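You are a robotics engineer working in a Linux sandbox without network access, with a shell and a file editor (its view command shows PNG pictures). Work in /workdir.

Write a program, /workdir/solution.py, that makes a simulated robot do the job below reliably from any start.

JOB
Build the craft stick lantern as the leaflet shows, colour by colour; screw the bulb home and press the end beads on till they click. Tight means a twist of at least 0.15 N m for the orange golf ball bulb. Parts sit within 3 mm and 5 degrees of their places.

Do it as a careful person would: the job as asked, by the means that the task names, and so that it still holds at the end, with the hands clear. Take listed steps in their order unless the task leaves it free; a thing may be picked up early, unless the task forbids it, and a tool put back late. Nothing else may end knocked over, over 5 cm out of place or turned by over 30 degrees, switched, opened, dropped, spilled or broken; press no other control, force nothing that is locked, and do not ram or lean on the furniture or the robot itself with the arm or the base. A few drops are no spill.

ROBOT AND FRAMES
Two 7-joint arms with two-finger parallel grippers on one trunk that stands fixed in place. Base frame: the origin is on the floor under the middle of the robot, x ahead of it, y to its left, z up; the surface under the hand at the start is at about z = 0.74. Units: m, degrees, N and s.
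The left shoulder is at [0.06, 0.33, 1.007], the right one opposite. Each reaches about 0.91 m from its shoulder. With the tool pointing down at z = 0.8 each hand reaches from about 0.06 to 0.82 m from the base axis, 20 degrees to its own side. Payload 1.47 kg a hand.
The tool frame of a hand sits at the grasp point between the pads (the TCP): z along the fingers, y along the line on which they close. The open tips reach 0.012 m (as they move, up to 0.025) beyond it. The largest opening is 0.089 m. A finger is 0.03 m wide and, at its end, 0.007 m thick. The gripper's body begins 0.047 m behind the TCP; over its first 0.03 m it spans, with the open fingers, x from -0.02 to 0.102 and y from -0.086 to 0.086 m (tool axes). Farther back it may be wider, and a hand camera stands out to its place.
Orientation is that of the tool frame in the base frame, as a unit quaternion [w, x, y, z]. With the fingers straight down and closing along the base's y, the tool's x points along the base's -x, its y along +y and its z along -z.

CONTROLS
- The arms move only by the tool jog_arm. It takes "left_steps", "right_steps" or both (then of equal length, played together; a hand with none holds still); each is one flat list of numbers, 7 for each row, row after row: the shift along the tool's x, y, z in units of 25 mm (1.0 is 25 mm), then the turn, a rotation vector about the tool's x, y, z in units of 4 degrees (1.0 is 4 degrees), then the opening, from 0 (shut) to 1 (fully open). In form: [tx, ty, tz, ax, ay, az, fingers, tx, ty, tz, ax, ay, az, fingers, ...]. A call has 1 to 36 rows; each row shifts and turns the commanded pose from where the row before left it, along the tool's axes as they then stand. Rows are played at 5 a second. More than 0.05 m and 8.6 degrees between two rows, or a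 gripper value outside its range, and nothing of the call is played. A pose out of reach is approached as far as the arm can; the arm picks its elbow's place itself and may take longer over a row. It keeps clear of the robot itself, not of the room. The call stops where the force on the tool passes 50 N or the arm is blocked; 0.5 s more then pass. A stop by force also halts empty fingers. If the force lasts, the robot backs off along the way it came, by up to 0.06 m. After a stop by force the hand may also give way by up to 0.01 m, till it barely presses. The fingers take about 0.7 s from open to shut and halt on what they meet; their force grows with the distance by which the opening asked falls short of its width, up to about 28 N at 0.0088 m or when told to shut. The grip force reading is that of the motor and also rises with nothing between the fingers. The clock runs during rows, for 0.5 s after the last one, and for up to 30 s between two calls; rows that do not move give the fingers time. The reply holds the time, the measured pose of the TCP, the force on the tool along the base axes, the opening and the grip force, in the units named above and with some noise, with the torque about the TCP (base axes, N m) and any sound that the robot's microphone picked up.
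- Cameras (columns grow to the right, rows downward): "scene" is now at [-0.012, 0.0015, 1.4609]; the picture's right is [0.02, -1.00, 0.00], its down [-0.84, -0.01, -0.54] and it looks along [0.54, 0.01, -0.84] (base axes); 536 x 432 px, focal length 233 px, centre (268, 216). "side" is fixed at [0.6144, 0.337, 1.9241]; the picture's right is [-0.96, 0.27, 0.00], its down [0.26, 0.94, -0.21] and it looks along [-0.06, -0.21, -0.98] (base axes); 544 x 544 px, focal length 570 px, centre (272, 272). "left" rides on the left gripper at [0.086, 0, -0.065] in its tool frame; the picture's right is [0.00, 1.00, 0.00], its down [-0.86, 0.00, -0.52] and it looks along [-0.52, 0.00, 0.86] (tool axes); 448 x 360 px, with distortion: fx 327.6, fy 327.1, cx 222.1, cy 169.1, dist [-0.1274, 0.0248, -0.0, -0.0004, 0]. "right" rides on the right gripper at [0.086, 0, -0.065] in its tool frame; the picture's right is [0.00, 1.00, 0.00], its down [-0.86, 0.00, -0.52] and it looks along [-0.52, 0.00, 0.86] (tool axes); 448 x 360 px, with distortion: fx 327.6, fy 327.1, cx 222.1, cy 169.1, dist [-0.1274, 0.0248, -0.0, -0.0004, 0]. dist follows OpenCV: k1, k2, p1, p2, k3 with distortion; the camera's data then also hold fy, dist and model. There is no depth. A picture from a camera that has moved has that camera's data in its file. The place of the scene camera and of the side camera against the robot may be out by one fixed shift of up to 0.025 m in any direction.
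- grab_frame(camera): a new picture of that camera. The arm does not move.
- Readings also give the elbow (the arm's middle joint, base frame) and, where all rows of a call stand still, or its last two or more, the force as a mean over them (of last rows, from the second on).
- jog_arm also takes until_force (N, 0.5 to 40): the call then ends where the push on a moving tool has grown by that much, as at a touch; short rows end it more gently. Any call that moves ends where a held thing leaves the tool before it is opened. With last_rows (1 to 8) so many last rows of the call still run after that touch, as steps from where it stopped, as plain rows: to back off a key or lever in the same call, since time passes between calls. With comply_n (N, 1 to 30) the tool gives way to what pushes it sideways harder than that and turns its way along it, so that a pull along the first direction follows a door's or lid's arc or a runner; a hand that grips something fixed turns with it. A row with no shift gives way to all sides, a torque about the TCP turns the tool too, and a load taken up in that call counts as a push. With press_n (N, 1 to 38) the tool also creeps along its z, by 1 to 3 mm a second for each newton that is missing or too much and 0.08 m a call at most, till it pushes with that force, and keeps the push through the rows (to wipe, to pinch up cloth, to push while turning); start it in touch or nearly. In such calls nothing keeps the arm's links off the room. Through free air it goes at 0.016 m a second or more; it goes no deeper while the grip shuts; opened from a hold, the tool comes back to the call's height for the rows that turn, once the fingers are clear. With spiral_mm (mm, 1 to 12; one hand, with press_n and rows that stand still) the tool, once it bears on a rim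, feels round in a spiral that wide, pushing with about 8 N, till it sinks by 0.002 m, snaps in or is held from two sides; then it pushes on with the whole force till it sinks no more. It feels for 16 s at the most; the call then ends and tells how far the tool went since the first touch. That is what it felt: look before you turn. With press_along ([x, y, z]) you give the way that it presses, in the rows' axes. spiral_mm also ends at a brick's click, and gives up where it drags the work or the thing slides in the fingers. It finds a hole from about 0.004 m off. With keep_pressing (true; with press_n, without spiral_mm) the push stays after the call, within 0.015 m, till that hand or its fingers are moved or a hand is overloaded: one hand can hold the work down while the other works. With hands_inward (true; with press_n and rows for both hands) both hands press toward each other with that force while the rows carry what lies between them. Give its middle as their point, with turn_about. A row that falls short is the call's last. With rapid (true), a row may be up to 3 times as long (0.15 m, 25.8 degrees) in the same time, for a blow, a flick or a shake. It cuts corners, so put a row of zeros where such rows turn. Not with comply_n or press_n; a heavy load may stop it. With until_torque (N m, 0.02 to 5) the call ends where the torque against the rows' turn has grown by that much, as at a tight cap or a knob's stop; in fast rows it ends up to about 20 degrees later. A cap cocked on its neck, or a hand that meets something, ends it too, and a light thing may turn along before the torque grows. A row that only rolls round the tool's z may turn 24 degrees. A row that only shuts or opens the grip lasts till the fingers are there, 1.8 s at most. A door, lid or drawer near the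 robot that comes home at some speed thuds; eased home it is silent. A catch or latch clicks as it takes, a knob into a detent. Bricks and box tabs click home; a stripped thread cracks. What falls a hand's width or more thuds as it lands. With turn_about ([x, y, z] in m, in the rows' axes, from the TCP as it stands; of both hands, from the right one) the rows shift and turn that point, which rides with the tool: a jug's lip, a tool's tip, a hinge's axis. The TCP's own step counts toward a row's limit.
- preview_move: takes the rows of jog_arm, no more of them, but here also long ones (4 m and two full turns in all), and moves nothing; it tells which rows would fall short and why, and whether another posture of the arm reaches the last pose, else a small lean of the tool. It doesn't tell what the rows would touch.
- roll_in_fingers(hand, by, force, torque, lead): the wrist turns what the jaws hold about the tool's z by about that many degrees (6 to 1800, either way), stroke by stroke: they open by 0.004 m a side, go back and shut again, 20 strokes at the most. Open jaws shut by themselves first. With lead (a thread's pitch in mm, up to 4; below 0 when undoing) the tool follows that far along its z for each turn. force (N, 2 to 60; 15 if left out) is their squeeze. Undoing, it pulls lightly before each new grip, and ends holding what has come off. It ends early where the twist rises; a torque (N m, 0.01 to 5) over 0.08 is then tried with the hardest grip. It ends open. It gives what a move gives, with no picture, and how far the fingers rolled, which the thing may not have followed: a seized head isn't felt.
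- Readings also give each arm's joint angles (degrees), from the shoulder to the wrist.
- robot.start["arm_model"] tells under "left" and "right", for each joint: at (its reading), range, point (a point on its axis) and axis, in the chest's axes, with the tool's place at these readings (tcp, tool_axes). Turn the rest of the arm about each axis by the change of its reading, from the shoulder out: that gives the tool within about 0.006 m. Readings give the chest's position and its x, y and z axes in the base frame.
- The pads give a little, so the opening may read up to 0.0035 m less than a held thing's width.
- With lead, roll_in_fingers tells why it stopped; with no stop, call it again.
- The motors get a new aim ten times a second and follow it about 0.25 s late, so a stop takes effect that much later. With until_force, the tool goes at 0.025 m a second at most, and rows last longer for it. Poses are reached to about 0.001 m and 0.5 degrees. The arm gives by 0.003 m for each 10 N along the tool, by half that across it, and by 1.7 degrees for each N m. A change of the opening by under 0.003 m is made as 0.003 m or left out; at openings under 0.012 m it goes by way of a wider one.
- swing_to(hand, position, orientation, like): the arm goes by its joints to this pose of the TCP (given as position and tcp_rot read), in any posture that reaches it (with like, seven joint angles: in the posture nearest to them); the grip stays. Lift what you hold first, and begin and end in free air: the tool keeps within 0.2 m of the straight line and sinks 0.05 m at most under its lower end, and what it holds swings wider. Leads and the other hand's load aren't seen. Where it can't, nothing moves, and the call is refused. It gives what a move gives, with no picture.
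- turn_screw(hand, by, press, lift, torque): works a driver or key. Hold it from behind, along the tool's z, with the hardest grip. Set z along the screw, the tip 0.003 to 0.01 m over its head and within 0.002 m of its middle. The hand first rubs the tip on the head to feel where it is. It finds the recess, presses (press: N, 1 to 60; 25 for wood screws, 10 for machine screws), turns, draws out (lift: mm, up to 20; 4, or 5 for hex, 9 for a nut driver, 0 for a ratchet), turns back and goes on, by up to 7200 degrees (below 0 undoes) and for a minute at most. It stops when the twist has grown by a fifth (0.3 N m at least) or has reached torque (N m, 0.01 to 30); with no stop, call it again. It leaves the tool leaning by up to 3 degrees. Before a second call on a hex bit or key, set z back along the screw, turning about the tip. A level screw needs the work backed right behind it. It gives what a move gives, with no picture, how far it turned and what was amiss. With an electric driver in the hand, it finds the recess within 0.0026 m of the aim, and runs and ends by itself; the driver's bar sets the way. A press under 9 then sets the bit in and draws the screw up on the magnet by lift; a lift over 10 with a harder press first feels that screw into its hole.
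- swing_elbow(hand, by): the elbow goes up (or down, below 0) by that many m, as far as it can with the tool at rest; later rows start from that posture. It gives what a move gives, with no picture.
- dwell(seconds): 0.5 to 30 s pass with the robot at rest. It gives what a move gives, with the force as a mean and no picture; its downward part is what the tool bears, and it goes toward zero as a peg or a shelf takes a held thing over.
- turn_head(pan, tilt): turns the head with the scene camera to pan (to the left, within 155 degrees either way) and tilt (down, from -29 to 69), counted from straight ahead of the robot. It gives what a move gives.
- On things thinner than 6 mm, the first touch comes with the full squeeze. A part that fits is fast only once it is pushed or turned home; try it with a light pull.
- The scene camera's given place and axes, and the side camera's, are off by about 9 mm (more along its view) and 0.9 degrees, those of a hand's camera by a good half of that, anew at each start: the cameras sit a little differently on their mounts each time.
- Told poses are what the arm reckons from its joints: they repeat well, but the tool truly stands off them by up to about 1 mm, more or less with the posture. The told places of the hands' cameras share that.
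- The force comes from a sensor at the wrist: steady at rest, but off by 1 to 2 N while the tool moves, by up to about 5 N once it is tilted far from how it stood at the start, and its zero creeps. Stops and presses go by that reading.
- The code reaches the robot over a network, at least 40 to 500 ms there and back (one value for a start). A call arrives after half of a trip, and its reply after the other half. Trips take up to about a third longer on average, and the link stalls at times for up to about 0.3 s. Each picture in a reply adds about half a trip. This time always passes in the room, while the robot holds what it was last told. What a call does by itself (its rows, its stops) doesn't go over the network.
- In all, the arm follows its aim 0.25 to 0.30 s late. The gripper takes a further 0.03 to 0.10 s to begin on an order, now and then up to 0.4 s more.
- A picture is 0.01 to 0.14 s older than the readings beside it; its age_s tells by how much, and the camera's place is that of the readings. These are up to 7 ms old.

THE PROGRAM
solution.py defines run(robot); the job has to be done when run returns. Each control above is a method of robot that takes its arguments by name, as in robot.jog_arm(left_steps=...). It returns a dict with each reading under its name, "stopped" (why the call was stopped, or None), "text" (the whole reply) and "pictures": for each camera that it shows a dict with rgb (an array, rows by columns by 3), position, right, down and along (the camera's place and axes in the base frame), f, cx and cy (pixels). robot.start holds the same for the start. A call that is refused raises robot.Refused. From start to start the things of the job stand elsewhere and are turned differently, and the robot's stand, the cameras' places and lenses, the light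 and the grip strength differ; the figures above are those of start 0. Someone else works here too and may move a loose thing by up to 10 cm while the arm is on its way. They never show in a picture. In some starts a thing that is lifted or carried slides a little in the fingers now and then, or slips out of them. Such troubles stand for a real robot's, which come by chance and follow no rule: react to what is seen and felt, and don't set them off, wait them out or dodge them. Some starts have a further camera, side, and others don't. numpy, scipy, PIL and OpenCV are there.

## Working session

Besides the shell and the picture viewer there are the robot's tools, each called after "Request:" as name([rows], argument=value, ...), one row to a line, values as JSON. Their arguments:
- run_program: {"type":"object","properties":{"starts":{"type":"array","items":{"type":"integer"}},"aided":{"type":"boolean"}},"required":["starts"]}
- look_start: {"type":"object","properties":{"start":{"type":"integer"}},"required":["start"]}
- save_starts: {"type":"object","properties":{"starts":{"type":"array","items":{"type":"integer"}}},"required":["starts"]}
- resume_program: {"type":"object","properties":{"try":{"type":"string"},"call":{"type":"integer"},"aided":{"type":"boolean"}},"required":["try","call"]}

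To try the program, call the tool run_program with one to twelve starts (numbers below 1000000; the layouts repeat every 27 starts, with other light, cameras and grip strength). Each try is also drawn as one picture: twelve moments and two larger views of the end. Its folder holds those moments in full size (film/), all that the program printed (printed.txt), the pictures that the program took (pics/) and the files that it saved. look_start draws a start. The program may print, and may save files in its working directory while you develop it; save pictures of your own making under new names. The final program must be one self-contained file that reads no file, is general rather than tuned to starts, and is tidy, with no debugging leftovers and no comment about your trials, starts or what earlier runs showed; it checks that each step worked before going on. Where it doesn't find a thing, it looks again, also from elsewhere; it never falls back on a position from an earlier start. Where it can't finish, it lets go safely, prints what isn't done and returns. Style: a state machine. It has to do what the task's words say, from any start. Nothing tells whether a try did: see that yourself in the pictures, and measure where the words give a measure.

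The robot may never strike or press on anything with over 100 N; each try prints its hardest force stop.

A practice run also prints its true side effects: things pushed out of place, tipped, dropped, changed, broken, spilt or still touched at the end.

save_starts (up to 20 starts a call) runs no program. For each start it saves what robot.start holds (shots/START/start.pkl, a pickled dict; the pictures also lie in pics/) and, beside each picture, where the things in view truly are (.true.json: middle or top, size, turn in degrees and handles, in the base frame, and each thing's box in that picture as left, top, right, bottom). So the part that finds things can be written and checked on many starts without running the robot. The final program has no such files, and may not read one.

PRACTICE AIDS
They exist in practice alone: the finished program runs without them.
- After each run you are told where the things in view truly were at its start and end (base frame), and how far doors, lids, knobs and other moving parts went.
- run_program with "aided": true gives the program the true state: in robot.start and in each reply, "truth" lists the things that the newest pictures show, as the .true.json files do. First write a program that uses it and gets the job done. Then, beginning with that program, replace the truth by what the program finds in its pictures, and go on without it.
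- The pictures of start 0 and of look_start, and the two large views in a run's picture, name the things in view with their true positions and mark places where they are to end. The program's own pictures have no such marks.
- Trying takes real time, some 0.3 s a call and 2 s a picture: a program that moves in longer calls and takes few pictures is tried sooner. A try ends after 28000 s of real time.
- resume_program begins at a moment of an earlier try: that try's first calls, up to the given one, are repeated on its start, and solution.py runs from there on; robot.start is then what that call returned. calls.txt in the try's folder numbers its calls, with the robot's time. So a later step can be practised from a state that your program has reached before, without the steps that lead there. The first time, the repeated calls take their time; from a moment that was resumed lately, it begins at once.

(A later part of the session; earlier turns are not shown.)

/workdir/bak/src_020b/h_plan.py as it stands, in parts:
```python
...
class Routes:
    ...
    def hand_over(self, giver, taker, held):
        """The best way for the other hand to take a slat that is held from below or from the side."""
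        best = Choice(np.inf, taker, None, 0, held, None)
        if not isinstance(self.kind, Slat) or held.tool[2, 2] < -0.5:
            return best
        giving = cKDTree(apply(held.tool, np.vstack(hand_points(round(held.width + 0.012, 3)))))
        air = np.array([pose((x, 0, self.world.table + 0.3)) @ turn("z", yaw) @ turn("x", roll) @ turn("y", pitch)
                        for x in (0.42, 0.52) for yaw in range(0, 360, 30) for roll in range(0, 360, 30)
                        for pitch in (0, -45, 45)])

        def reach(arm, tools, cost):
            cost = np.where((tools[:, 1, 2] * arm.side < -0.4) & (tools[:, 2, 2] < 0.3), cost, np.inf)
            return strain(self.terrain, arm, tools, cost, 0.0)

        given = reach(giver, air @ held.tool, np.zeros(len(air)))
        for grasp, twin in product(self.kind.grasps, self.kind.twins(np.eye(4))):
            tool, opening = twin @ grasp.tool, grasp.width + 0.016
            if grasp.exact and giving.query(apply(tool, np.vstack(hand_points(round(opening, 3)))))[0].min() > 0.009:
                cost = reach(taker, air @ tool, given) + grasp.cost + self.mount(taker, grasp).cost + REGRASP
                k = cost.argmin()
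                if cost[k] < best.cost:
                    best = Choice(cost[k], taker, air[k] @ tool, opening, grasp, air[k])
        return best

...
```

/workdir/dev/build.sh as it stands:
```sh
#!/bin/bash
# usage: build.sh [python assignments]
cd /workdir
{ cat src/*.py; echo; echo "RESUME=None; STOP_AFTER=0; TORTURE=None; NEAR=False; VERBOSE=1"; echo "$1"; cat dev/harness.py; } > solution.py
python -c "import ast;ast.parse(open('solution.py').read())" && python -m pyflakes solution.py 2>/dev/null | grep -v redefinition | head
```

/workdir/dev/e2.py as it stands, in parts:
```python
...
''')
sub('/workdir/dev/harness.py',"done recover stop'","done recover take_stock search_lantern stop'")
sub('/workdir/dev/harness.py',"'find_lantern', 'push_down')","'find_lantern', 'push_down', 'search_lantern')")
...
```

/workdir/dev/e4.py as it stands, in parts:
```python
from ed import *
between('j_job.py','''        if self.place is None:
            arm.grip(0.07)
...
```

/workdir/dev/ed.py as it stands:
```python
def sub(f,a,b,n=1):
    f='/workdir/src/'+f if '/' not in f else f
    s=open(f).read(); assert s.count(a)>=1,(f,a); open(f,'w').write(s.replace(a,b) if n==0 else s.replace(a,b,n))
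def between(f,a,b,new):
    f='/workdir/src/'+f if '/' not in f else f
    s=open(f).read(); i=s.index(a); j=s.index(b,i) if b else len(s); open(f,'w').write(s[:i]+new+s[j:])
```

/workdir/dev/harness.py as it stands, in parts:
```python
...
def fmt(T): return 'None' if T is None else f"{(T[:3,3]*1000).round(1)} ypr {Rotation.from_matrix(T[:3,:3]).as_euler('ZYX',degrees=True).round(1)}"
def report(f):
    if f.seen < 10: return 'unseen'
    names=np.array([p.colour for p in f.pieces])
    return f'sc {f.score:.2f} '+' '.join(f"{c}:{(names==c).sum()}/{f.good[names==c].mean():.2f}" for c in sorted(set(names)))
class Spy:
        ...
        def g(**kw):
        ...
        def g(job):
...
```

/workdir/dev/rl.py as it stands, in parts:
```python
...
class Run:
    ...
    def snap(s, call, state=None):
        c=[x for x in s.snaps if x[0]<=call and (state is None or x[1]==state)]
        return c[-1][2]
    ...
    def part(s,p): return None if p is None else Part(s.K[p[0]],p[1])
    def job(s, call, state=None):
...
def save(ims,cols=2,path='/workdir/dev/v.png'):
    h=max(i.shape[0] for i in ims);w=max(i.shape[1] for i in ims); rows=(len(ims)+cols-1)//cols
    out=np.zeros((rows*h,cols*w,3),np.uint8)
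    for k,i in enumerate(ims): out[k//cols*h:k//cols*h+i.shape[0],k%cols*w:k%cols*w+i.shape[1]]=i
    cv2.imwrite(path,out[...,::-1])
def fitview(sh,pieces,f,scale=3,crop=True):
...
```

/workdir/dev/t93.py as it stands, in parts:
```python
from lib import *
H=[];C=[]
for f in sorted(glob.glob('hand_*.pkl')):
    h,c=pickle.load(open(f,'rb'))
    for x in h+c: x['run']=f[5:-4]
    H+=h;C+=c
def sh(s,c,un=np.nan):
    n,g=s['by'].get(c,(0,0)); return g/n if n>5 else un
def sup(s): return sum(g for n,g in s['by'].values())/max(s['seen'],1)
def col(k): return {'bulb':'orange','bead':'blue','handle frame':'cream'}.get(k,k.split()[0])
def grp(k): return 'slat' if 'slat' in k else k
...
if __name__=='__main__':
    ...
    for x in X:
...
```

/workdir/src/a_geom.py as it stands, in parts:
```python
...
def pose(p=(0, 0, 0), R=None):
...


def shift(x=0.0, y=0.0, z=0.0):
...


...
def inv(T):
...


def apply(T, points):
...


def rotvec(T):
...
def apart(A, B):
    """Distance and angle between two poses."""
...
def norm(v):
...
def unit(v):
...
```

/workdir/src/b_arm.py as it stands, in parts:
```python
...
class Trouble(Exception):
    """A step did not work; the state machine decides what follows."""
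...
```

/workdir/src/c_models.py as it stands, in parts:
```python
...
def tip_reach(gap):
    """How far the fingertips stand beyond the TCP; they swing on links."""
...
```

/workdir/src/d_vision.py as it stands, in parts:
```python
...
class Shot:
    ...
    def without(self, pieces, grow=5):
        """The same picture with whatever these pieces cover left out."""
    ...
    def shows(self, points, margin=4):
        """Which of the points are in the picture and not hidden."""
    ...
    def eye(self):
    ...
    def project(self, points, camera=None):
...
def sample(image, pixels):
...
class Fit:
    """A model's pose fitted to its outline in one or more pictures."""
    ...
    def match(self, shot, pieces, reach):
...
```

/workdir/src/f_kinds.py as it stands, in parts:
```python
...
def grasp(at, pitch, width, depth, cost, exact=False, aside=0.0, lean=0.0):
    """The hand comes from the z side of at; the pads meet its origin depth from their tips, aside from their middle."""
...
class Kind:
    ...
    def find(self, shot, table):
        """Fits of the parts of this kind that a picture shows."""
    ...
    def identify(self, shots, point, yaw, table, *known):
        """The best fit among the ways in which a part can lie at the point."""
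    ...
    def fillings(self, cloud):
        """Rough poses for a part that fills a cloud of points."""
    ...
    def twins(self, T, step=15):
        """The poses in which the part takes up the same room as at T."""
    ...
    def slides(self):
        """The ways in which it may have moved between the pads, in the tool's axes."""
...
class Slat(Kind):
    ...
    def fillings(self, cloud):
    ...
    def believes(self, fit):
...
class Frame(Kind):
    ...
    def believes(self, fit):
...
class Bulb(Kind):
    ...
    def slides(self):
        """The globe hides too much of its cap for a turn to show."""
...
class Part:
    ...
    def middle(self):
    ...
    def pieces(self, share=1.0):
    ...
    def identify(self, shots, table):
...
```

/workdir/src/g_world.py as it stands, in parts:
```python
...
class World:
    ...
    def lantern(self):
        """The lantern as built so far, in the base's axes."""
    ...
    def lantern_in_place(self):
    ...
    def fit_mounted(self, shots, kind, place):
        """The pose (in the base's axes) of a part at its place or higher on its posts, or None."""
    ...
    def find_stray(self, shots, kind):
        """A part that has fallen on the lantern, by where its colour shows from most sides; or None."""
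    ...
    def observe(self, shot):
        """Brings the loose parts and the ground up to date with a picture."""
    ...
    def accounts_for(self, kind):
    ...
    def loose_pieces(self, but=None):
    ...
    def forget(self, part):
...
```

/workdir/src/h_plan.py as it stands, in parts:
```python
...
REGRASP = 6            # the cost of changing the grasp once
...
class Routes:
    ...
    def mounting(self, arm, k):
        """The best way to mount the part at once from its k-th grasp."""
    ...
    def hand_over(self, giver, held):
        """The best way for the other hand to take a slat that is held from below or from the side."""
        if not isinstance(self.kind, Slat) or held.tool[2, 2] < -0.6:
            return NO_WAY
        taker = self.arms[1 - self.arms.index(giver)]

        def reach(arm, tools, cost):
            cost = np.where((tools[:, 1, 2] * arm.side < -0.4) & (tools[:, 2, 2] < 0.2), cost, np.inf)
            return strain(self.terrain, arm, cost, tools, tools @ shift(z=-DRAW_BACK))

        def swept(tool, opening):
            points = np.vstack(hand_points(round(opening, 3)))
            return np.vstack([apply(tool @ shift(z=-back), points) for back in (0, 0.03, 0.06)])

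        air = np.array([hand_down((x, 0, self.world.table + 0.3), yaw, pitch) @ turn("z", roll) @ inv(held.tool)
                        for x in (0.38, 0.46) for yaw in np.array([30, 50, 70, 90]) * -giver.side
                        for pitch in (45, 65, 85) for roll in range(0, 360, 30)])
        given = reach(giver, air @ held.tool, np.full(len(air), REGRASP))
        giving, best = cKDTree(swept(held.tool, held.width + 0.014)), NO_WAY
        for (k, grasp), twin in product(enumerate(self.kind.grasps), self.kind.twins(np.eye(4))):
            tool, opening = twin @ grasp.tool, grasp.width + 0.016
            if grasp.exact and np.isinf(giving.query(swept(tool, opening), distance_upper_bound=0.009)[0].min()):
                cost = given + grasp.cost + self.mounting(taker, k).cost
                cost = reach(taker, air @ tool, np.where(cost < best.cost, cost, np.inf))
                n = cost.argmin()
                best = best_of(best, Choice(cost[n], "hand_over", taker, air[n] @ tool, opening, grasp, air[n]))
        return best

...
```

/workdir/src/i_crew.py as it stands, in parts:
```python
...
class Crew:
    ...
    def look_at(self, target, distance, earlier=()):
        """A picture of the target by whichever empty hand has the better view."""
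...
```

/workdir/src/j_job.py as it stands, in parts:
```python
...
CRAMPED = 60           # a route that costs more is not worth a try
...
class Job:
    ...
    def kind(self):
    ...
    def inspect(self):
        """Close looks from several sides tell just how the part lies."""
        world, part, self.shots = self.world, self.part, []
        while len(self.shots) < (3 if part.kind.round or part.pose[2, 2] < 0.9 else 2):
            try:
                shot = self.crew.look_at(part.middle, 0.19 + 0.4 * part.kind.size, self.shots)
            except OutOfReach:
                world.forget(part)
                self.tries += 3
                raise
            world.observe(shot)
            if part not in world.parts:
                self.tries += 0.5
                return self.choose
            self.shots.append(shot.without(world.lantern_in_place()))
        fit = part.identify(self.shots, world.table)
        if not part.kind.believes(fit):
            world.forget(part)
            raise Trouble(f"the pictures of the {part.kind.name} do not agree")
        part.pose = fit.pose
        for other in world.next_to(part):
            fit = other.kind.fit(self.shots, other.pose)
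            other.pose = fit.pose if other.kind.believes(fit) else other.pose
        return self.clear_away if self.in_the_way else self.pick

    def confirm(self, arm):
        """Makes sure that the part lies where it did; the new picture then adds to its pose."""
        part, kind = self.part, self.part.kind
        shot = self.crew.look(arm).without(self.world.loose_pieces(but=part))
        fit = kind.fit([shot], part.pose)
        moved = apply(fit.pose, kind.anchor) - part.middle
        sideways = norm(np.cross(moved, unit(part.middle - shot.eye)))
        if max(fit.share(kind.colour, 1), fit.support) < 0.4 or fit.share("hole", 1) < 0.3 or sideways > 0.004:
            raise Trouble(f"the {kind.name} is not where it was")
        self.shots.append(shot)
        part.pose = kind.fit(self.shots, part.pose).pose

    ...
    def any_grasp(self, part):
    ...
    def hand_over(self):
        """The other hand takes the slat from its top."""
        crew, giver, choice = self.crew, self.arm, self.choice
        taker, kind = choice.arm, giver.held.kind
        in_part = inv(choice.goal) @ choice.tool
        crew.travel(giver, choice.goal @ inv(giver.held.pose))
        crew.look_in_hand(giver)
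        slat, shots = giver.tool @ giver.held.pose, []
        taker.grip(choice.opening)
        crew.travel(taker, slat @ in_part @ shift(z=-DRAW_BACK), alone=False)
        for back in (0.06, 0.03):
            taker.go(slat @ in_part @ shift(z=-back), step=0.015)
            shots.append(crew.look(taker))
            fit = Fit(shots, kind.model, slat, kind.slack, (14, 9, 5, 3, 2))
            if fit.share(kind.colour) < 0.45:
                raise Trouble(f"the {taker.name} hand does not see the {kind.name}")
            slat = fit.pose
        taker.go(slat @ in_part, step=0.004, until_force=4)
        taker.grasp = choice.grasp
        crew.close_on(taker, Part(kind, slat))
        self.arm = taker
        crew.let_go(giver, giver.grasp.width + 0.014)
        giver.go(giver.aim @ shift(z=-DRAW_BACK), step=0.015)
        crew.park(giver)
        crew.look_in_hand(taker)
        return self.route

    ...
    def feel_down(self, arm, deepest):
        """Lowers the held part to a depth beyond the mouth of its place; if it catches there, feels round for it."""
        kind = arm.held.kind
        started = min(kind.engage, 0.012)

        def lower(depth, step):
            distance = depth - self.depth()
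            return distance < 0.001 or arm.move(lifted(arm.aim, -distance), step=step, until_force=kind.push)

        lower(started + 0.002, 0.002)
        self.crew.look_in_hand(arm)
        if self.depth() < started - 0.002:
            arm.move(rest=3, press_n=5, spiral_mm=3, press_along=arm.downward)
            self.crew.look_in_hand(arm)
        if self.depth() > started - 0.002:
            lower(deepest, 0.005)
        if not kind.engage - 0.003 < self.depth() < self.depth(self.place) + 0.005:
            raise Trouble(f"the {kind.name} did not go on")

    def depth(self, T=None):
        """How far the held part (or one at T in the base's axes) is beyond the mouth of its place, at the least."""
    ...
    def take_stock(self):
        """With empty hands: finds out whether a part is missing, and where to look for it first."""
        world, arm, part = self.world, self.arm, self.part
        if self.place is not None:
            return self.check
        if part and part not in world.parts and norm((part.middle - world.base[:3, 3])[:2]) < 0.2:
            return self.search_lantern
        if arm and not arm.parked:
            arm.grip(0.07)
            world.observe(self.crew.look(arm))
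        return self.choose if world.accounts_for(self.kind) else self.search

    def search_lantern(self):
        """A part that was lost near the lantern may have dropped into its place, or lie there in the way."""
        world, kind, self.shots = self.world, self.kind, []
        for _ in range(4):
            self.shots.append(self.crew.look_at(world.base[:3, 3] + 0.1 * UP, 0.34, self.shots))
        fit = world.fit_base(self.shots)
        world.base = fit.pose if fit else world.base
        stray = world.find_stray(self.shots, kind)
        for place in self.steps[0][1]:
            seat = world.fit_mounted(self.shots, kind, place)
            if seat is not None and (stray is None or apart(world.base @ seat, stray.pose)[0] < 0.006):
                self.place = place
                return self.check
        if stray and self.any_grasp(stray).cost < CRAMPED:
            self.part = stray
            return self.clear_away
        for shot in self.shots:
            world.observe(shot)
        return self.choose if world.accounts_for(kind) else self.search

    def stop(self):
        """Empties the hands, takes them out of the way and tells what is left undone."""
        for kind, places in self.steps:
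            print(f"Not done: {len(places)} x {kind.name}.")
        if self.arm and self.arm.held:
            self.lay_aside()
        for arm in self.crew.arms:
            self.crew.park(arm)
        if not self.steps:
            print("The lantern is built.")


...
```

View /workdir/dev/v.png

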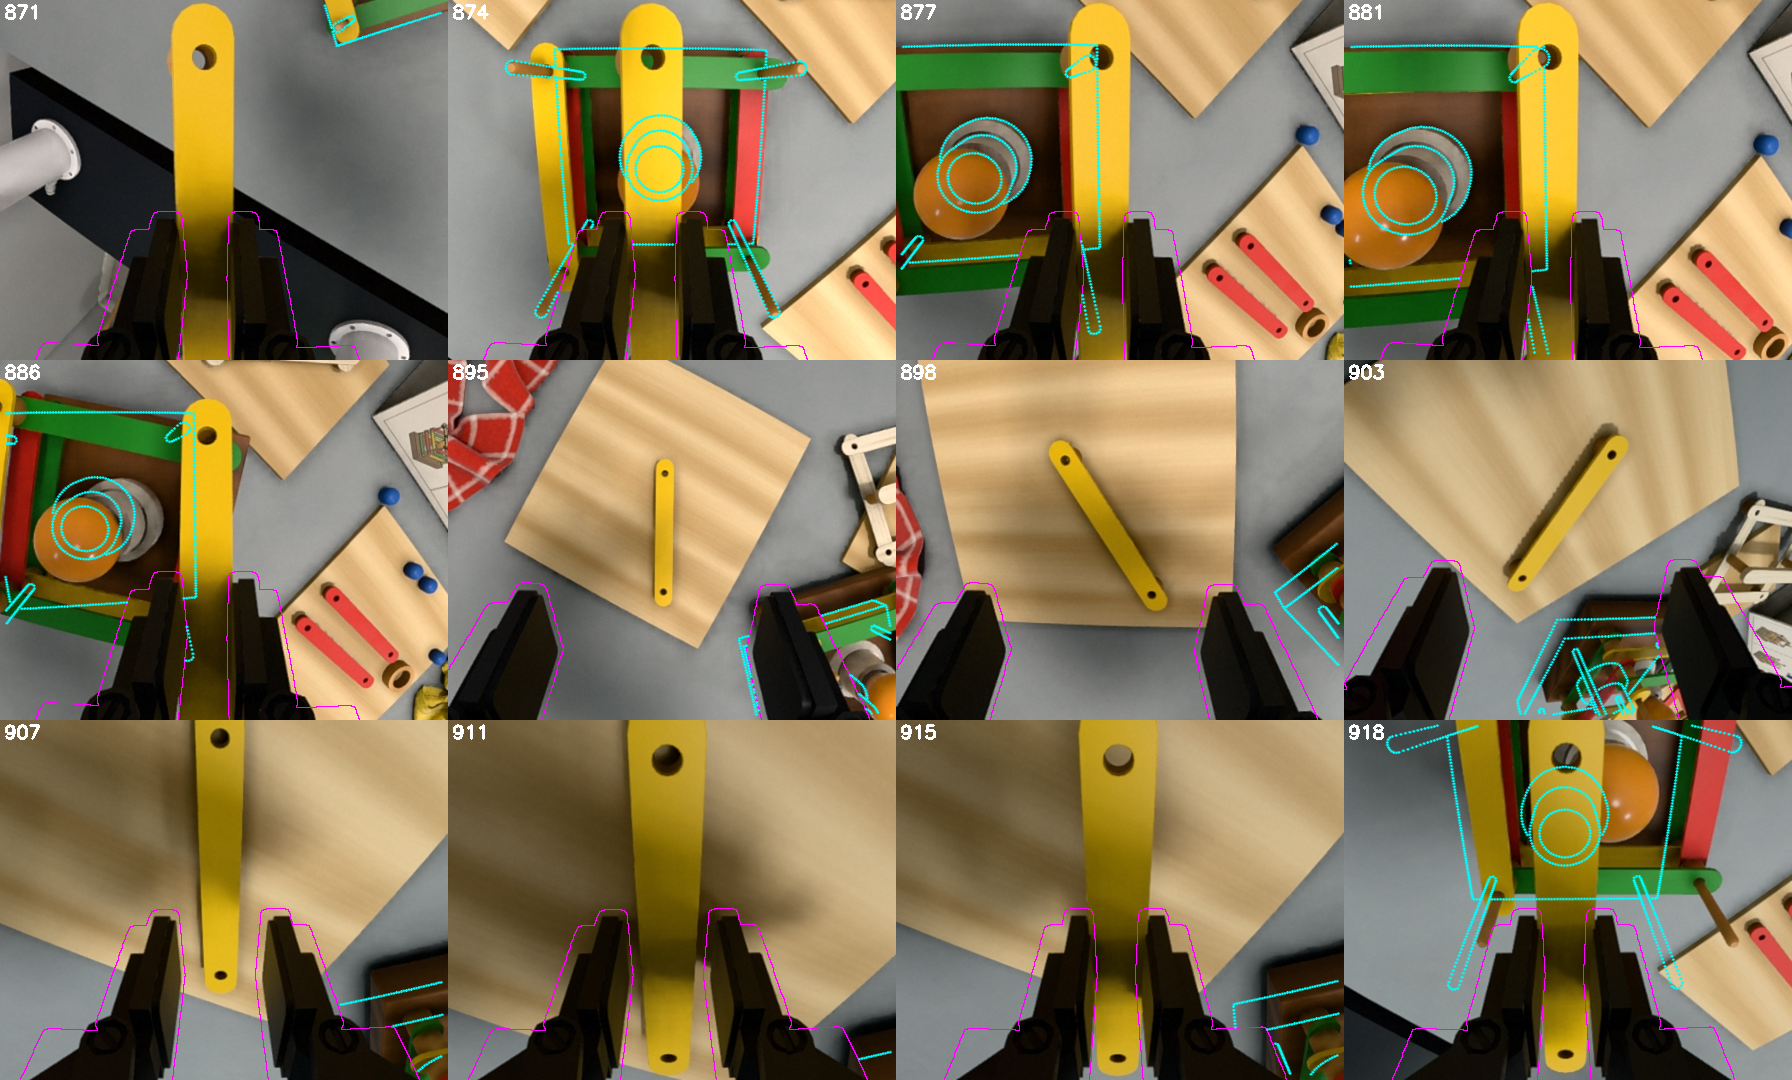

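```bash
cd /workdir/dev; cat t94.py | head -50; cat > t104.py <<'E'
import glob,re,numpy as np
from scipy.spatial.transform import Rotation as Ro
for f in sorted(glob.glob('/workdir/runs/0[23][0-9]_*/trace.txt')):
    if f.split('/')[3]<'020': continue
    prev=None; n=0
    for l in open(f):
        if l[0].isdigit(): n=int(l.split()[0])
        if l.startswith('== '):
            st=l.split()[1]; kind=l.split(' call')[0].split()[-1]
            if st in('pick','hand_over','clear_away'): prev=None
        m=re.match(r'  held \[(.*?)\] ypr \[(.*?)\]',l)
        if m:
            p=np.array(m[1].split(),float); R=Ro.from_euler('ZYX',np.array(m[2].split(),float),degrees=True)
            if prev is not None and st!='hand_over' and kind in('slat','frame'):
                v=(R*prev[1].inv()).as_rotvec(degrees=True)
                if abs(v[0])>3.5 or abs(v[1])>6: print(f.split('/')[3],n,st,kind,(p-prev[0]).round(1),v.round(1))
            prev=(p,R)
E
python3 t104.py
```

```text
from t93 import *
def ev(s): return sum(g-0.6*n for n,g in s['by'].values())
for x in H:
    if x['c']:
        k=SLATS['red'] if 'slat' in x['kind'] else {'bulb':BULB,'bead':BEAD,'handle frame':FRAME}[x['kind']]
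        far=[(s,t) for s,t in x['c'] if norm(apply(t['pose'],k.joints)-apply(x['null']['pose'],k.joints)).max()>0.0025]
        if not far: continue
        s,t=max(far,key=lambda c:ev(c[1])); gain=ev(t)-ev(x['null'])
        if gain>3: print(x['run'][1:].replace('_start','/'),x['n'],x['kind'][:8],'F' if x['first'] else '',round(gain),'|',brief(x['null']),'|',brief(t),'|',((t['pose'][:3,3]-x['null']['pose'][:3,3])*1000).round(0),round(apart(t['pose'],x['null']['pose'])[1]))
print('moves of the null fit between looks')
for x in H:
    k=SLATS['red'] if 'slat' in x['kind'] else {'bulb':BULB,'bead':BEAD,'handle frame':FRAME}[x['kind']]
    if not x['first'] and norm(apply(x['A'],k.joints)-apply(x['null']['pose'],k.joints)).max()>0.0025: print(x['run'][1:].replace('_start','/'),x['n'],x['kind'][:8],((x['null']['pose'][:3,3]-x['A'][:3,3])*1000).round(1),round(apart(x['A'],x['null']['pose'])[1],1),round(sup(x['null']),2),end=' ; ')
025_start66 466 mount slat [ 0.4  1.4 -0.8] [-6.2  0.3  1.3]
025_start66 473 mount slat [ 0.2  0.9 -0.6] [-3.8  0.1  0.7]
030_start3012 874 mount slat [-0.1 -2.4  0.8] [10.6  0.3  3. ]
030_start3012 886 recover slat [-6.   0.2 -2.6] [ -0.6 -17.8  -0.6]
```

```bash
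cd /workdir/dev; cat > t105.py <<'E'
from rl import *
r=Run('030_start3012'); job=r.job(871,'mount'); arm=job.arm; kind=arm.held.kind; ims=[]
print(arm.grasp.exact, arm.grasp.width, fmt(arm.held.pose))
for n in (871,874,877):
    shot=r.shot(n); pads = shift(z=tip_reach(arm.grasp.width) - 0.008); out=[]
    for slide in [np.eye(4)]+kind.slides():
        fit = Fit([shot], kind.model, shot.tool @ pads @ slide @ inv(pads) @ arm.held.pose, kind.slack_in_hand)
        unlikely = 10 * (slide != np.eye(4)).any() + 1.2 * np.degrees(norm(rotvec(slide)))
        out.append(((fit.support - 0.6) * fit.seen - unlikely, np.degrees(rotvec(slide)).round(), slide[:3,3], fit))
    for e,a,t,f in [out[0]]+sorted(out[1:],key=lambda o:-o[0])[:2]:
        print(n,round(e,1),a,t,round(f.support,2),report(f),fmt(inv(shot.tool)@f.pose))
    if n==874: ims+=[fitview(shot,kind.model,o[3],2.5,False)[:620,350:700] for o in (out[0],max(out,key=lambda o:o[0]))]
    if n==871: ims+=[fitview(shot,kind.model,out[0][3],2.5,False)[:620,350:700]]
save(ims,3)
E
python3 t105.py
```

```text
True 0.018 [ 1.2 -0.3 33.7] ypr [-179.83   16.69  179.44]
871 54.8 [0. 0. 0.] [0. 0. 0.] 0.93 hole:27/1.00/-0.16 yellow:140/0.91/-0.05 [ 1.2 -0.5 34. ] ypr [-179.79   16.27  178.78]
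871 54.8 [0. 0. 0.] [0. 0. 0.] 0.93 hole:27/1.00/-0.16 yellow:140/0.91/-0.05 [ 1.2 -0.5 34. ] ypr [-179.79   16.27  178.78]
871 42.8 [10.  0.  0.] [0. 0. 0.] 0.99 hole:27/1.00/-0.02 yellow:140/0.99/+0.01 [ 1.3 -2.9 33.4] ypr [-179.94   16.62  168.47]
874 31.2 [0. 0. 0.] [0. 0. 0.] 0.78 hole:27/1.00/+0.01 yellow:146/0.74/-0.18 [ 0.8 -0.2 35.7] ypr [-179.85   16.47  179.05]
874 35.0 [10.  0.  0.] [0. 0. 0.] 0.94 hole:27/1.00/-0.06 yellow:143/0.92/-0.05 [ 1.1 -2.7 34.5] ypr [179.99  16.41 168.32]
874 31.2 [0. 0. 0.] [0. 0. 0.] 0.78 hole:27/1.00/+0.01 yellow:146/0.74/-0.18 [ 0.8 -0.2 35.7] ypr [-179.85   16.47  179.05]
877 43.0 [0. 0. 0.] [0. 0. 0.] 0.85 hole:26/1.00/+0.21 yellow:144/0.83/-0.26 [ 0.4 -0.3 36.9] ypr [-179.64   18.14  179.29]
877 43.0 [0. 0. 0.] [0. 0. 0.] 0.85 hole:26/1.00/+0.21 yellow:144/0.83/-0.26 [ 0.4 -0.3 36.9] ypr [-179.64   18.14  179.29]
877 31.0 [0. 0. 0.] [0.    0.    0.005] 0.84 hole:26/1.00/+0.09 yellow:144/0.81/+0.01 [ 0.3 -0.4 38.5] ypr [-179.47   16.23  179.33]
```

View /workdir/dev/v.png

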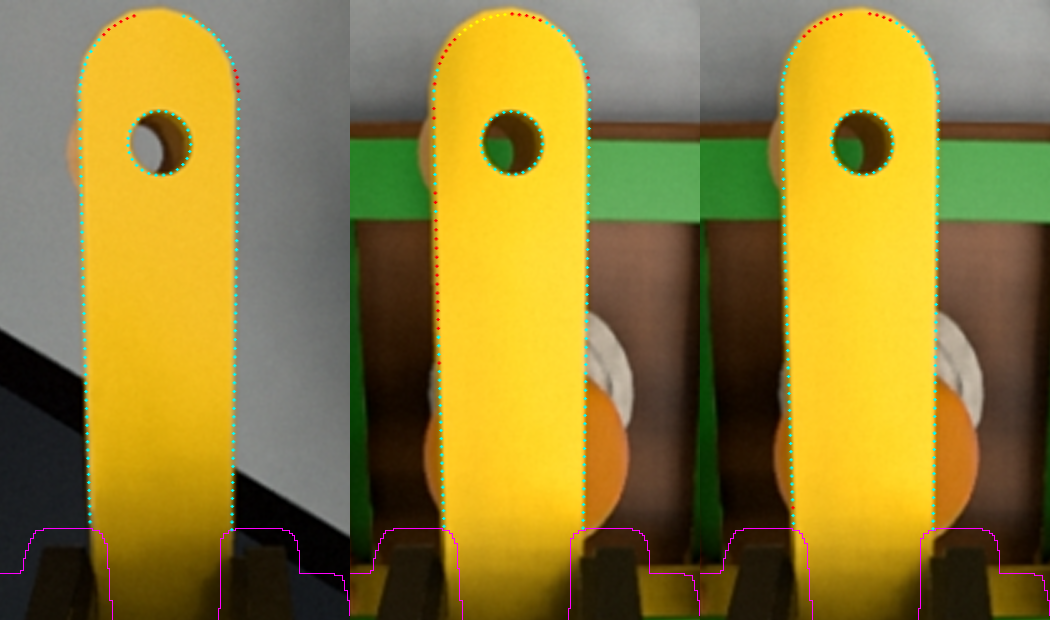

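```bash
cd /workdir/dev; cat > e5.py <<'E'
from ed import *
between('g_world.py','    def find_stray(self, shots, kind):','    def behind_leaflet','''    def find_stray(self, shots, kind, spot):
        """An unknown part near the spot, however it lies, by where its colour shows from most sides; or None."""
        known = [piece for piece in self.lantern_in_place() + self.loose_pieces() if piece.colour == kind.colour]
        shots = [shot.without(known) for shot in shots]
        room = (*spot[:2], self.table) + 0.004 * np.moveaxis(np.mgrid[-40:40, -40:40, :60], 0, -1).reshape(80, -1, 3)
        votes = sum(shot.shows(room) * (2 * sample(shot.colours[kind.telltale], shot.project(room)) - 1)
                    for shot in shots)
        filled = votes.reshape(80, 80, -1) > 1.5
        labels = (ndimage.label(ndimage.binary_dilation(filled, iterations=3))[0] * filled).ravel()
        sizes = np.bincount(labels)[1:]
        clouds = [room.reshape(-1, 3)[labels == k + 1] for k in np.argsort(-sizes)[:3] if sizes[k] > 15]
        fits = [kind.fit(shots, kind.fit(shots, T).pose) for cloud in clouds for T in kind.fillings(cloud)]
        fit = max(filter(kind.believes, fits), key=kind.merit, default=None)
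        return fit and Part(kind, fit.pose)

    def on_lantern(self, part):
        return np.abs(apply(inv(self.base) @ part.pose, part.kind.hull)[:, :2]).max(1).min() < 0.08

''')
E
python3 e5.py; ./build.sh; cat > t106.py <<'E'
from rl import *
import time
r=Run('030_start3012'); job=r.job(832,'inspect'); w=job.world; kind=job.kind
true=r.part(r.snap(838,'pick')['part']); w.parts=[p for p in w.parts if p.kind is not kind]
ns=[n for n in sorted(r.shots) if 490<n<839]; S={n:r.shot(n) for n in ns}
ns=[n for n in ns if S[n].shows(apply(true.pose,kind.hull)).mean()>0.8]
def err(T): return min((round(1000*norm(apply(T,kind.anchor)-true.middle),1),round(apart(T,U)[1])) for U in kind.twins(true.pose))
for n in ns:
    s=S[n]; f=kind.fit([s],true.pose); g=true.identify([s],w.table); h=kind.find(s,w.table)
    print(n,'elev',round(float(np.degrees(np.arcsin(np.dot(unit(s.eye-true.middle),true.pose[:3,2]))))),'true:',int(kind.believes(f)),report(f)[:70],'| id',err(g.pose),int(kind.believes(g)),'| find',[err(x.pose) for x in h][:1])
rng=np.random.default_rng(0)
for k in range(8):
    pick=[rng.choice(ns)]
    while len(pick)<4:
        sc=[min(norm(unit(S[n].eye-true.middle)-unit(S[m].eye-true.middle)) for m in pick)+0.3*rng.random() for n in ns]; pick.append(ns[int(np.argmax(sc))])
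    t=time.time(); P=w.find_stray([S[n] for n in pick],kind,true.middle); print([int(p) for p in pick],P and err(P.pose),round(time.time()-t,1))
E
python3 t106.py | sed -e 's/\/[-+]0\.[0-9]*//g' | cut -c1-150
```

```text
492 elev 19 true: 0 foot:20/0.35 yellow:101/0.54 | id (np.float64(2.6), 83) 0 | find [(np.float64(2.7), 83)]
495 elev 9 true: 0 foot:31/0.32 yellow:140/0.48 | id (np.float64(3.6), 83) 0 | find []
498 elev 9 true: 1 foot:22/0.68 yellow:99/0.57 | id (np.float64(3.5), 83) 0 | find []
501 elev 19 true: 0 foot:20/0.35 yellow:100/0.55 | id (np.float64(2.8), 83) 1 | find []
550 elev 47 true: 0 foot:17/0.12 hole:24/1.00 yellow:121/0.35 | id (np.float64(3.9), 83) 1 | find []
553 elev 56 true: 1 foot:13/0.08 hole:24/1.00 yellow:109/0.63 | id (np.float64(4.4), 83) 0 | find []
556 elev 7 true: 0 foot:27/0.15 yellow:82/0.52 | id (np.float64(4.9), 83) 0 | find []
602 elev -33 true: 1 foot:47/0.53 yellow:108/0.58 | id (np.float64(3.1), 0) 1 | find []
605 elev -22 true: 1 foot:55/0.60 yellow:124/0.56 | id (np.float64(3.9), 0) 1 | find [(np.float64(5.9), 11)]
608 elev 23 true: 0 foot:26/0.50 hole:24/0.71 yellow:140/0.51 | id (np.float64(4.0), 83) 1 | find [(np.float64(3.9), 83)]
611 elev -32 true: 0 foot:55/0.47 yellow:124/0.56 | id (np.float64(3.4), 0) 0 | find []
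614 elev 8 true: 1 foot:22/0.77 yellow:99/0.55 | id (np.float64(3.8), 83) 0 | find []
617 elev 19 true: 0 foot:20/0.35 yellow:101/0.52 | id (np.float64(2.7), 83) 1 | find [(np.float64(2.7), 83)]
620 elev 9 true: 0 foot:31/0.48 yellow:140/0.49 | id (np.float64(3.7), 83) 0 | find []
623 elev 9 true: 1 foot:24/0.67 yellow:99/0.55 | id (np.float64(3.5), 83) 0 | find []
626 elev 32 true: 0 foot:33/0.36 hole:24/1.00 | id (np.float64(1.2), 83) 1 | find [(np.float64(1.1), 83)]
629 elev -10 true: 1 foot:52/0.67 yellow:121/0.98 | id (np.float64(0.4), 0) 1 | find [(np.float64(6.3), 6)]
632 elev 49 true: 1 foot:21/0.29 hole:24/1.00 yellow:143/0.52 | id (np.float64(2.8), 83) 0 | find []
635 elev 1 true: 1 foot:23/0.48 yellow:96/0.61 | id (np.float64(4.4), 83) 0 | find []
638 elev 38 true: 0 foot:17/0.29 hole:24/1.00 yellow:95/0.13 | id (np.float64(1.2), 83) 1 | find [(np.float64(1.3), 83)]
641 elev 21 true: 1 foot:27/0.44 hole:24/0.92 yellow:138/0.53 | id (np.float64(4.1), 83) 0 | find []
644 elev 28 true: 0 foot:18/0.39 hole:24/1.00 yellow:101/0.49 | id (np.float64(6.2), 10) 0 | find []
647 elev -2 true: 0 foot:40/0.55 yellow:94/0.44 | id (np.float64(3.5), 13) 1 | find [(np.float64(3.5), 13)]
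650 elev -11 true: 1 foot:53/0.68 yellow:122/0.99 | id (np.float64(0.6), 1) 1 | find [(np.float64(6.8), 6)]
653 elev 49 true: 1 foot:20/0.25 hole:24/1.00 yellow:143/0.53 | id (np.float64(2.8), 83) 0 | find []
656 elev 29 true: 1 foot:19/0.47 hole:24/1.00 yellow:100/0.51 | id (np.float64(4.0), 83) 1 | find [(np.float64(3.8), 83)]
659 elev 5 true: 0 foot:33/0.33 yellow:131/0.48 | id (np.float64(4.0), 83) 0 | find []
663 elev 13 true: 0 foot:22/0.27 yellow:92/0.51 | id (np.float64(2.7), 83) 0 | find [(np.float64(2.8), 83)]
666 elev 13 true: 0 foot:30/0.27 yellow:131/0.49 | id (np.float64(2.8), 83) 0 | find []
669 elev 27 true: 1 foot:17/0.35 hole:24/1.00 yellow:99/0.52 | id (np.float64(3.8), 83) 1 | find [(np.float64(3.6), 83)]
672 elev 26 true: 0 foot:27/0.33 hole:24/0.75 yellow:138/0.29/+1.00 | id (np.float64(6.7), 10) 0 | find []
675 elev 22 true: 1 foot:19/0.42 hole:12/1.00 yellow:95/0.55 | id (np.float64(2.5), 83) 0 | find []
678 elev 13 true: 0 foot:22/0.23 yellow:91/0.52 | id (np.float64(2.6), 83) 0 | find []
681 elev 8 true: 0 foot:25/0.32 yellow:101/0.56 | id (np.float64(5.0), 83) 0 | find []
684 elev -6 true: 0 foot:32/0.34 yellow:51/0.92 | id (np.float64(5.3), 83) 1 | find [(np.float64(5.0), 9)]
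687 elev 43 true: 0 foot:21/0.24 hole:24/1.00 yellow:139/0.10 | id (np.float64(2.4), 83) 0 | find []
690 elev 20 true: 0 foot:20/0.35 yellow:97/0.58 | id (np.float64(4.3), 83) 0 | find []
693 elev 37 true: 0 foot:16/0.25 hole:24/1.00 yellow:93/0.11 | id (np.float64(2.4), 83) 1 | find [(np.float64(2.3), 83)]
696 elev 13 true: 0 foot:30/0.43 yellow:132/0.48 | id (np.float64(2.9), 83) 0 | find []
699 elev 19 true: 0 foot:20/0.40 yellow:97/0.56 | id (np.float64(4.5), 83) 0 | find []
702 elev 24 true: 0 foot:18/0.33 hole:12/1.00 yellow:88/0.52 | id (np.float64(2.0), 83) 1 | find [(np.float64(1.6), 83)]
705 elev 3 true: 0 foot:32/0.28 yellow:130/0.47 | id (np.float64(4.1), 83) 0 | find []
708 elev 27 true: 0 foot:20/0.50 hole:24/1.00 yellow:100/0.46 | id (np.float64(6.2), 10) 0 | find []
711 elev 18 true: 0 foot:21/0.48 yellow:99/0.56 | id (np.float64(2.4), 83) 0 | find [(np.float64(265.6), 109)]
760 elev -13 true: 1 foot:45/0.58 yellow:106/1.00 | id (np.float64(1.4), 3) 1 | find [(np.float64(7.6), 7)]
763 elev 29 true: 0 foot:26/0.54 hole:24/0.71 yellow:143/0.33 | id (np.float64(3.6), 83) 0 | find []
766 elev 29 true: 0 foot:18/0.56 hole:24/1.00 yellow:100/0.49 | id (np.float64(3.6), 83) 1 | find [(np.float64(3.5), 83)]
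769 elev -12 true: 1 foot:52/0.71 yellow:124/1.00 | id (np.float64(1.5), 1) 1 | find [(np.float64(5.9), 4)]
772 elev 49 true: 1 foot:20/0.25 hole:24/1.00 yellow:142/0.53 | id (np.float64(2.7), 83) 0 | find []
775 elev -12 true: 1 foot:36/0.64 yellow:87/1.00 | id (np.float64(1.5), 2) 1 | find []
778 elev 32 true: 0 foot:19/0.53 hole:24/1.00 yellow:96/0.08 | id (np.float64(1.4), 83) 1 | find [(np.float64(1.5), 83)]
781 elev 9 true: 0 foot:30/0.40 yellow:139/0.48 | id (np.float64(3.7), 83) 0 | find []
784 elev 49 true: 1 foot:14/0.21 hole:24/1.00 yellow:100/0.54 | id (np.float64(2.6), 83) 0 | find []
787 elev 3 true: 0 foot:25/0.40 yellow:105/0.52 | id (np.float64(3.9), 83) 0 | find []
799 elev -11 true: 1 foot:53/0.81 yellow:120/0.98 | id (np.float64(0.6), 1) 1 | find [(np.float64(6.9), 6)]
802 elev 15 true: 0 foot:30/0.37 hole:12/0.75 yellow:135/0.36 | id (np.float64(2.9), 83) 0 | find []
805 elev 29 true: 0 foot:18/0.56 hole:24/1.00 yellow:100/0.46/+1.02 | id (np.float64(3.3), 83) 1 | find [(np.float64(3.2), 83)]
808 elev 24 true: 0 foot:26/0.46 hole:24/0.62 yellow:138/0.50 | id (np.float64(3.9), 83) 1 | find [(np.float64(3.7), 83)]
811 elev -6 true: 1 foot:54/0.54 yellow:109/0.96 | id (np.float64(5.9), 8) 1 | find [(np.float64(5.6), 8)]
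814 elev 32 true: 0 foot:25/0.28 hole:24/1.00 yellow:132/0.08 | id (np.float64(1.9), 83) 1 | find [(np.float64(2.4), 83)]
817 elev 32 true: 0 foot:25/0.32 hole:24/1.00 yellow:132/0.09 | id (np.float64(1.9), 83) 1 | find [(np.float64(2.3), 83)]
820 elev -10 true: 1 foot:52/0.73 yellow:120/0.99 | id (np.float64(0.6), 2) 1 | find [(np.float64(5.9), 6)]
823 elev 49 true: 0 foot:21/0.38 hole:24/1.00 yellow:143/0.23 | id (np.float64(2.5), 83) 0 | find []
826 elev 28 true: 0 foot:18/0.44 hole:24/1.00 yellow:101/0.44 | id (np.float64(1.7), 83) 1 | find [(np.float64(1.8), 83)]
829 elev 9 true: 0 foot:31/0.29 yellow:141/0.48 | id (np.float64(3.5), 83) 0 | find []
832 elev 24 true: 0 foot:19/0.47 hole:24/1.00 yellow:96/0.52 | id (np.float64(3.1), 83) 1 | find [(np.float64(2.6), 83)]
835 elev -12 true: 1 foot:52/0.67 yellow:122/0.99 | id (np.float64(1.4), 2) 1 | find [(np.float64(4.9), 4)]
838 elev 29 true: 0 foot:28/0.43 hole:24/0.88 yellow:141/0.16 | id (np.float64(3.3), 83) 1 | find [(np.float64(3.2), 83)]
[808, 556, 602, 684] (np.float64(1.0), 22) 2.9
[711, 684, 556, 602] (np.float64(0.6), 21) 2.9
[829, 556, 784, 611] (np.float64(1.2), 21) 3.0
[699, 684, 602, 823] (np.float64(1.1), 21) 2.9
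[614, 553, 556, 684] (np.float64(1.3), 20) 2.7
[669, 602, 556, 684] (np.float64(0.6), 22) 2.8
[702, 556, 602, 553] (np.float64(1.2), 21) 2.9
[805, 556, 611, 684] (np.float64(1.1), 21) 2.8
```

```bash
cd /workdir/dev; cat > e6.py <<'E'
from ed import *
between('g_world.py','    def find_stray(self, shots, kind, spot):','    def behind_leaflet','''    def find_stray(self, shots, lost):
        """A part near where it was lost, however it lies, by where its colour shows from most sides; or None."""
        kind, spot = lost.kind, (*lost.middle[:2], self.table)
        known = [piece for piece in self.lantern_in_place() + self.loose_pieces() if piece.colour == kind.colour]
        shots = [shot.without(known) for shot in shots]
        room = spot + 0.004 * np.moveaxis(np.mgrid[-40:40, -40:40, :60], 0, -1).reshape(80, -1, 3)
        votes = sum(shot.shows(room) * (2 * sample(shot.colours[kind.telltale], shot.project(room)) - 1)
                    for shot in shots)
        filled = votes.reshape(80, 80, -1) > 1.5
        labels = (ndimage.label(ndimage.binary_dilation(filled, iterations=3))[0] * filled).ravel()
        sizes = np.bincount(labels)[1:]
        clouds = [room.reshape(-1, 3)[labels == k + 1] for k in np.argsort(-sizes)[:3] if sizes[k] > 15]
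        guesses = [lost.pose] + [T for cloud in clouds for T in kind.fillings(cloud)]
        fits = [kind.fit(shots, kind.fit(shots, T).pose) for T in guesses]
        fit = max(filter(kind.believes, fits), key=kind.merit, default=None)
        return fit and Part(kind, fit.pose)

    def near_lantern(self, part, margin):
        """Whether some of the part is over the base's plate, if that is wider by the margin."""
        return np.abs(apply(inv(self.base) @ part.pose, part.kind.hull)[:, :2]).max(1).min() < 0.08 + margin

''')
between('j_job.py','    def search_lantern(self):','    def stop(self):','')
sub('j_job.py','''        if part and part not in world.parts and norm((part.middle - world.base[:3, 3])[:2]) < 0.2:
            return self.search_lantern
''','''        if part and part not in world.parts and world.near_lantern(part, 0.07):
            return self.make_out
''')
sub('j_job.py','''            if part not in world.parts:
                self.tries += 0.5
                return self.choose
''','''            if part not in world.parts:
                return self.make_out
''')
sub('j_job.py','''        if not part.kind.believes(fit):
            world.forget(part)
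            raise Trouble(f"the pictures of the {part.kind.name} do not agree")
''','''        if not part.kind.believes(fit) or not part.kind.round and abs(fit.pose[2, 2]) < 0.9:
            return self.make_out
''')
sub('j_job.py','''    def confirm(self, arm):''','''    def make_out(self):
        """Looks from four sides at where a part was lost or lies oddly; it may have fallen on the lantern."""
        world, lost, self.shots = self.world, self.part, []
        self.tries += 1
        world.parts = [part for part in world.parts if norm(part.middle - lost.middle) > 0.015]
        near = world.near_lantern(lost, 0.03)
        spot = np.append(lost.middle[:2], world.table + (0.09 if near else 0.02))
        for _ in range(4):
            self.shots.append(self.crew.look_at(spot, 0.32, self.shots))
        stray = world.find_stray(self.shots, lost)
        self.part = stray or lost
        if stray and not world.near_lantern(stray, 0):
            world.parts.append(stray)
        for shot in self.shots:
            world.observe(shot.without(self.part.pieces(), 9))
        if stray in world.parts:
            return self.clear_away if self.in_the_way else self.pick
        for place in self.steps[0][1] if near else ():
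            seat = world.fit_mounted(self.shots, self.kind, place)
            if seat is not None and (stray is None or apart(world.base @ seat, stray.pose)[0] < 0.006):
                self.place = place
                return self.check
        if stray and self.any_grasp(stray).cost < CRAMPED:
            return self.clear_away
        return self.choose if world.accounts_for(self.kind) else self.search

    def confirm(self, arm):''')
sub('j_job.py','''        taker.grasp = choice.grasp
''','''        taker.grasp = choice.grasp._replace(exact=False)
''')
sub('j_job.py','''        """The other hand takes the slat from its top."""''','''        """The other hand takes the slat from its top, to stand it on its feet."""''')
sub('j_job.py','''        if not kind.engage - 0.003 < self.depth() <''','''        if not min(kind.engage - 0.003, 0.01) < self.depth() <''')
sub('h_plan.py','''        given = reach(giver, air @ held.tool, np.full(len(air), REGRASP))
''','''        given = reach(giver, air @ held.tool, np.full(len(air), 2 * REGRASP))
''')
sub('h_plan.py','''        for (k, grasp), twin in product(enumerate(self.kind.grasps), self.kind.twins(np.eye(4))):
''','''        for grasp, twin in product(self.kind.grasps, self.kind.twins(np.eye(4))):
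''')
sub('h_plan.py','''                cost = given + grasp.cost + self.mounting(taker, k).cost
''','''                cost = given + grasp.cost
''')
sub('/workdir/dev/harness.py',"search_lantern","make_out",0)
E
python3 e6.py; ./build.sh "RESUME=('/workdir/runs/030_start3012/snaps.pkl',473,'choose'); STOP_AFTER=11"; awk 'length>120{print FILENAME": "FNR}' ../src/*.py; grep -E "== (choose|done|search).* call 47[0-9]" ../runs/030_start3012/trace.txt; cat ../src/b_arm.py | sed -n 92,219p
```

```text
== done yellow slat call 473 t 815.5 tries 0
== choose yellow slat call 473 t 815.5 tries 0
== search yellow slat call 473 t 815.5 tries 0
        self.robot, self.name = robot, name
        self.side = 1 if name == "left" else -1
        chest = pose(start["chest position"], np.array(start["chest axes"]).T)
        self.kin = Kinematics(start["arm_model"][name], chest)
        self.reply = start
        self.aim = self.tool
        self.opening = MAX_GAP
        self.mount_error = np.eye(4)
        self.parked = False
        self.held = self.grasp = None     # the part in the fingers, in the tool's axes, and how it was taken
        self.clicked = False
        self.barred = []                  # poses that the arm did not get to

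    def read(self, what):
        return np.array(self.reply[f"{self.name}_{what}"], float)

    @property
    def tool(self):
        w, x, y, z = self.read("tcp_rot")
        return pose(self.read("position"), Rotation.from_quat([x, y, z, w]).as_matrix())

    @property
    def joints(self):
        return self.read("joint angles")

    @property
    def gap(self):
        return float(self.read("finger_gap"))

    @property
    def downward(self):
        """Straight down, in the tool's axes."""
        return (-self.aim[2, :3]).tolist()

    def call(self, control, **arguments):
        try:
            self.reply = getattr(self.robot, control)(**arguments)
        except self.robot.Refused as refusal:
            raise Trouble(f"{control} was refused: {refusal}")
        self.clicked |= bool(re.search(r"heard:.*(snap|click)", self.reply["text"]))
        return self.reply

    def rows_to(self, A, B, step, angle):
        distance, degrees = apart(A, B)
        n = max(1, int(np.ceil(max(distance / step, degrees / angle) - 1e-6)))
        spin = rotvec(inv(A) @ B) / n
        along = A[:3, :3].T @ (B[:3, 3] - A[:3, 3]) / n
        rows = []
        for _ in range(n):
            rows.append([*(along / 0.025), *(np.degrees(spin) / 4), self.opening / MAX_GAP])
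            along = cv2.Rodrigues(spin)[0].T @ along
        return rows

    def move(self, *poses, step=0.03, angle=8.0, opening=None, rest=0, **options):
        """Go straight through the poses; False if the arm was stopped or fell short."""
        if opening is not None:
            self.opening = float(np.clip(opening, 0, MAX_GAP))
        rows, path = [], [self.aim]
        for T in poses:
            rows += self.rows_to(path[-1], T, step, angle)
            path.append(T)
        rows += [[0] * 6 + [self.opening / MAX_GAP]] * rest
        for i in range(0, len(rows), 36):
            steps = [float(v) for row in rows[i:i + 36] for v in row]
            if self.call("jog_arm", **{self.name + "_steps": steps}, **options)["stopped"]:
                break
        distance, degrees = apart(self.tool, path[-1])
        arrived = not self.reply["stopped"] and distance < 0.006 and degrees < 2.5
        self.aim = path[-1] if arrived and "press_n" not in options else self.halted_at(path)
        return arrived

    def can_follow(self, poses):
        steps = [float(v) for A, B in zip([self.aim, *poses], poses) for v in self.rows_to(A, B, 1, 180)[0]]
        return "fall short" not in self.robot.preview_move(**{self.name + "_steps": steps})["text"]

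    def halted_at(self, path):
        """The commanded pose after a halt: on the path, as far along it as the tool got."""
        tool = self.tool
        for A, B in list(zip(path, path[1:]))[-1:]:
            line = B[:3, 3] - A[:3, 3]
            if norm(line) > 0.002 and apart(A, B)[1] < 0.1:
                T = pose(A[:3, 3] + unit(line) * np.dot(unit(line), tool[:3, 3] - A[:3, 3]), A[:3, :3])
                if apart(T, tool)[0] < 0.002:
                    return T
        return tool

    def go(self, *poses, **options):
        """A move that has to arrive; a second try makes up for an aim that a push had shifted."""
        T = poses[-1]
        if np.all(np.less(apart(self.aim, T), (1e-5, 1e-3))) or self.move(*poses, **options):
            return
        if self.reply["stopped"] or apart(self.aim, T)[0] > 0.05 or not self.move(T, **options):
            self.barred.append(T)
            raise Trouble(f"the {self.name} hand did not get through: {self.reply['stopped'] or 'out of reach'}")

    def nudge(self, by):
        """Shifts the commanded pose a little, however far the tool itself follows."""
        goal = pose(by) @ self.aim
        self.move(goal, rest=2)
        self.aim = self.tool if self.reply["stopped"] else goal

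    def settle(self):
        self.move(rest=1)
        if np.any(np.greater(apart(self.aim, self.tool), (0.0015, 0.9))) and norm(self.read("contact_force")) < 6:
            self.aim = self.tool

    def grip(self, opening):
        if abs(opening - self.opening) > 1e-4:
            self.move(opening=opening, rest=1)

    def swing(self, goal, posture):
        """Goes by the joints, in legs so short that the arm keeps its sort of posture."""
        legs = int(np.abs(posture - self.joints).max() / 100) + 1
        postures = np.linspace(self.joints, posture, 1 + 8 * legs)
        tools = [*self.kin.forward(np.radians(postures[:-1]))[0], goal]
        for k in range(8, len(tools), 8):
            x, y, z, w = Rotation.from_matrix(tools[k][:3, :3]).as_quat().tolist()
            try:
                self.call("swing_to", hand=self.name, position=tools[k][:3, 3].tolist(), orientation=[w, x, y, z],
                          like=postures[k].tolist())
            except Trouble:
                if self.can_follow(tools[k - 7:k + 1]):
                    self.move(*tools[k - 7:k + 1])
            self.aim = tools[k]
            if self.reply["stopped"] or apart(self.tool, self.aim)[0] > 0.01:
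                self.aim = self.tool
                self.barred.append(goal)
                raise Trouble(f"the {self.name} arm did not get through: {self.reply['stopped'] or 'out of reach'}")
```

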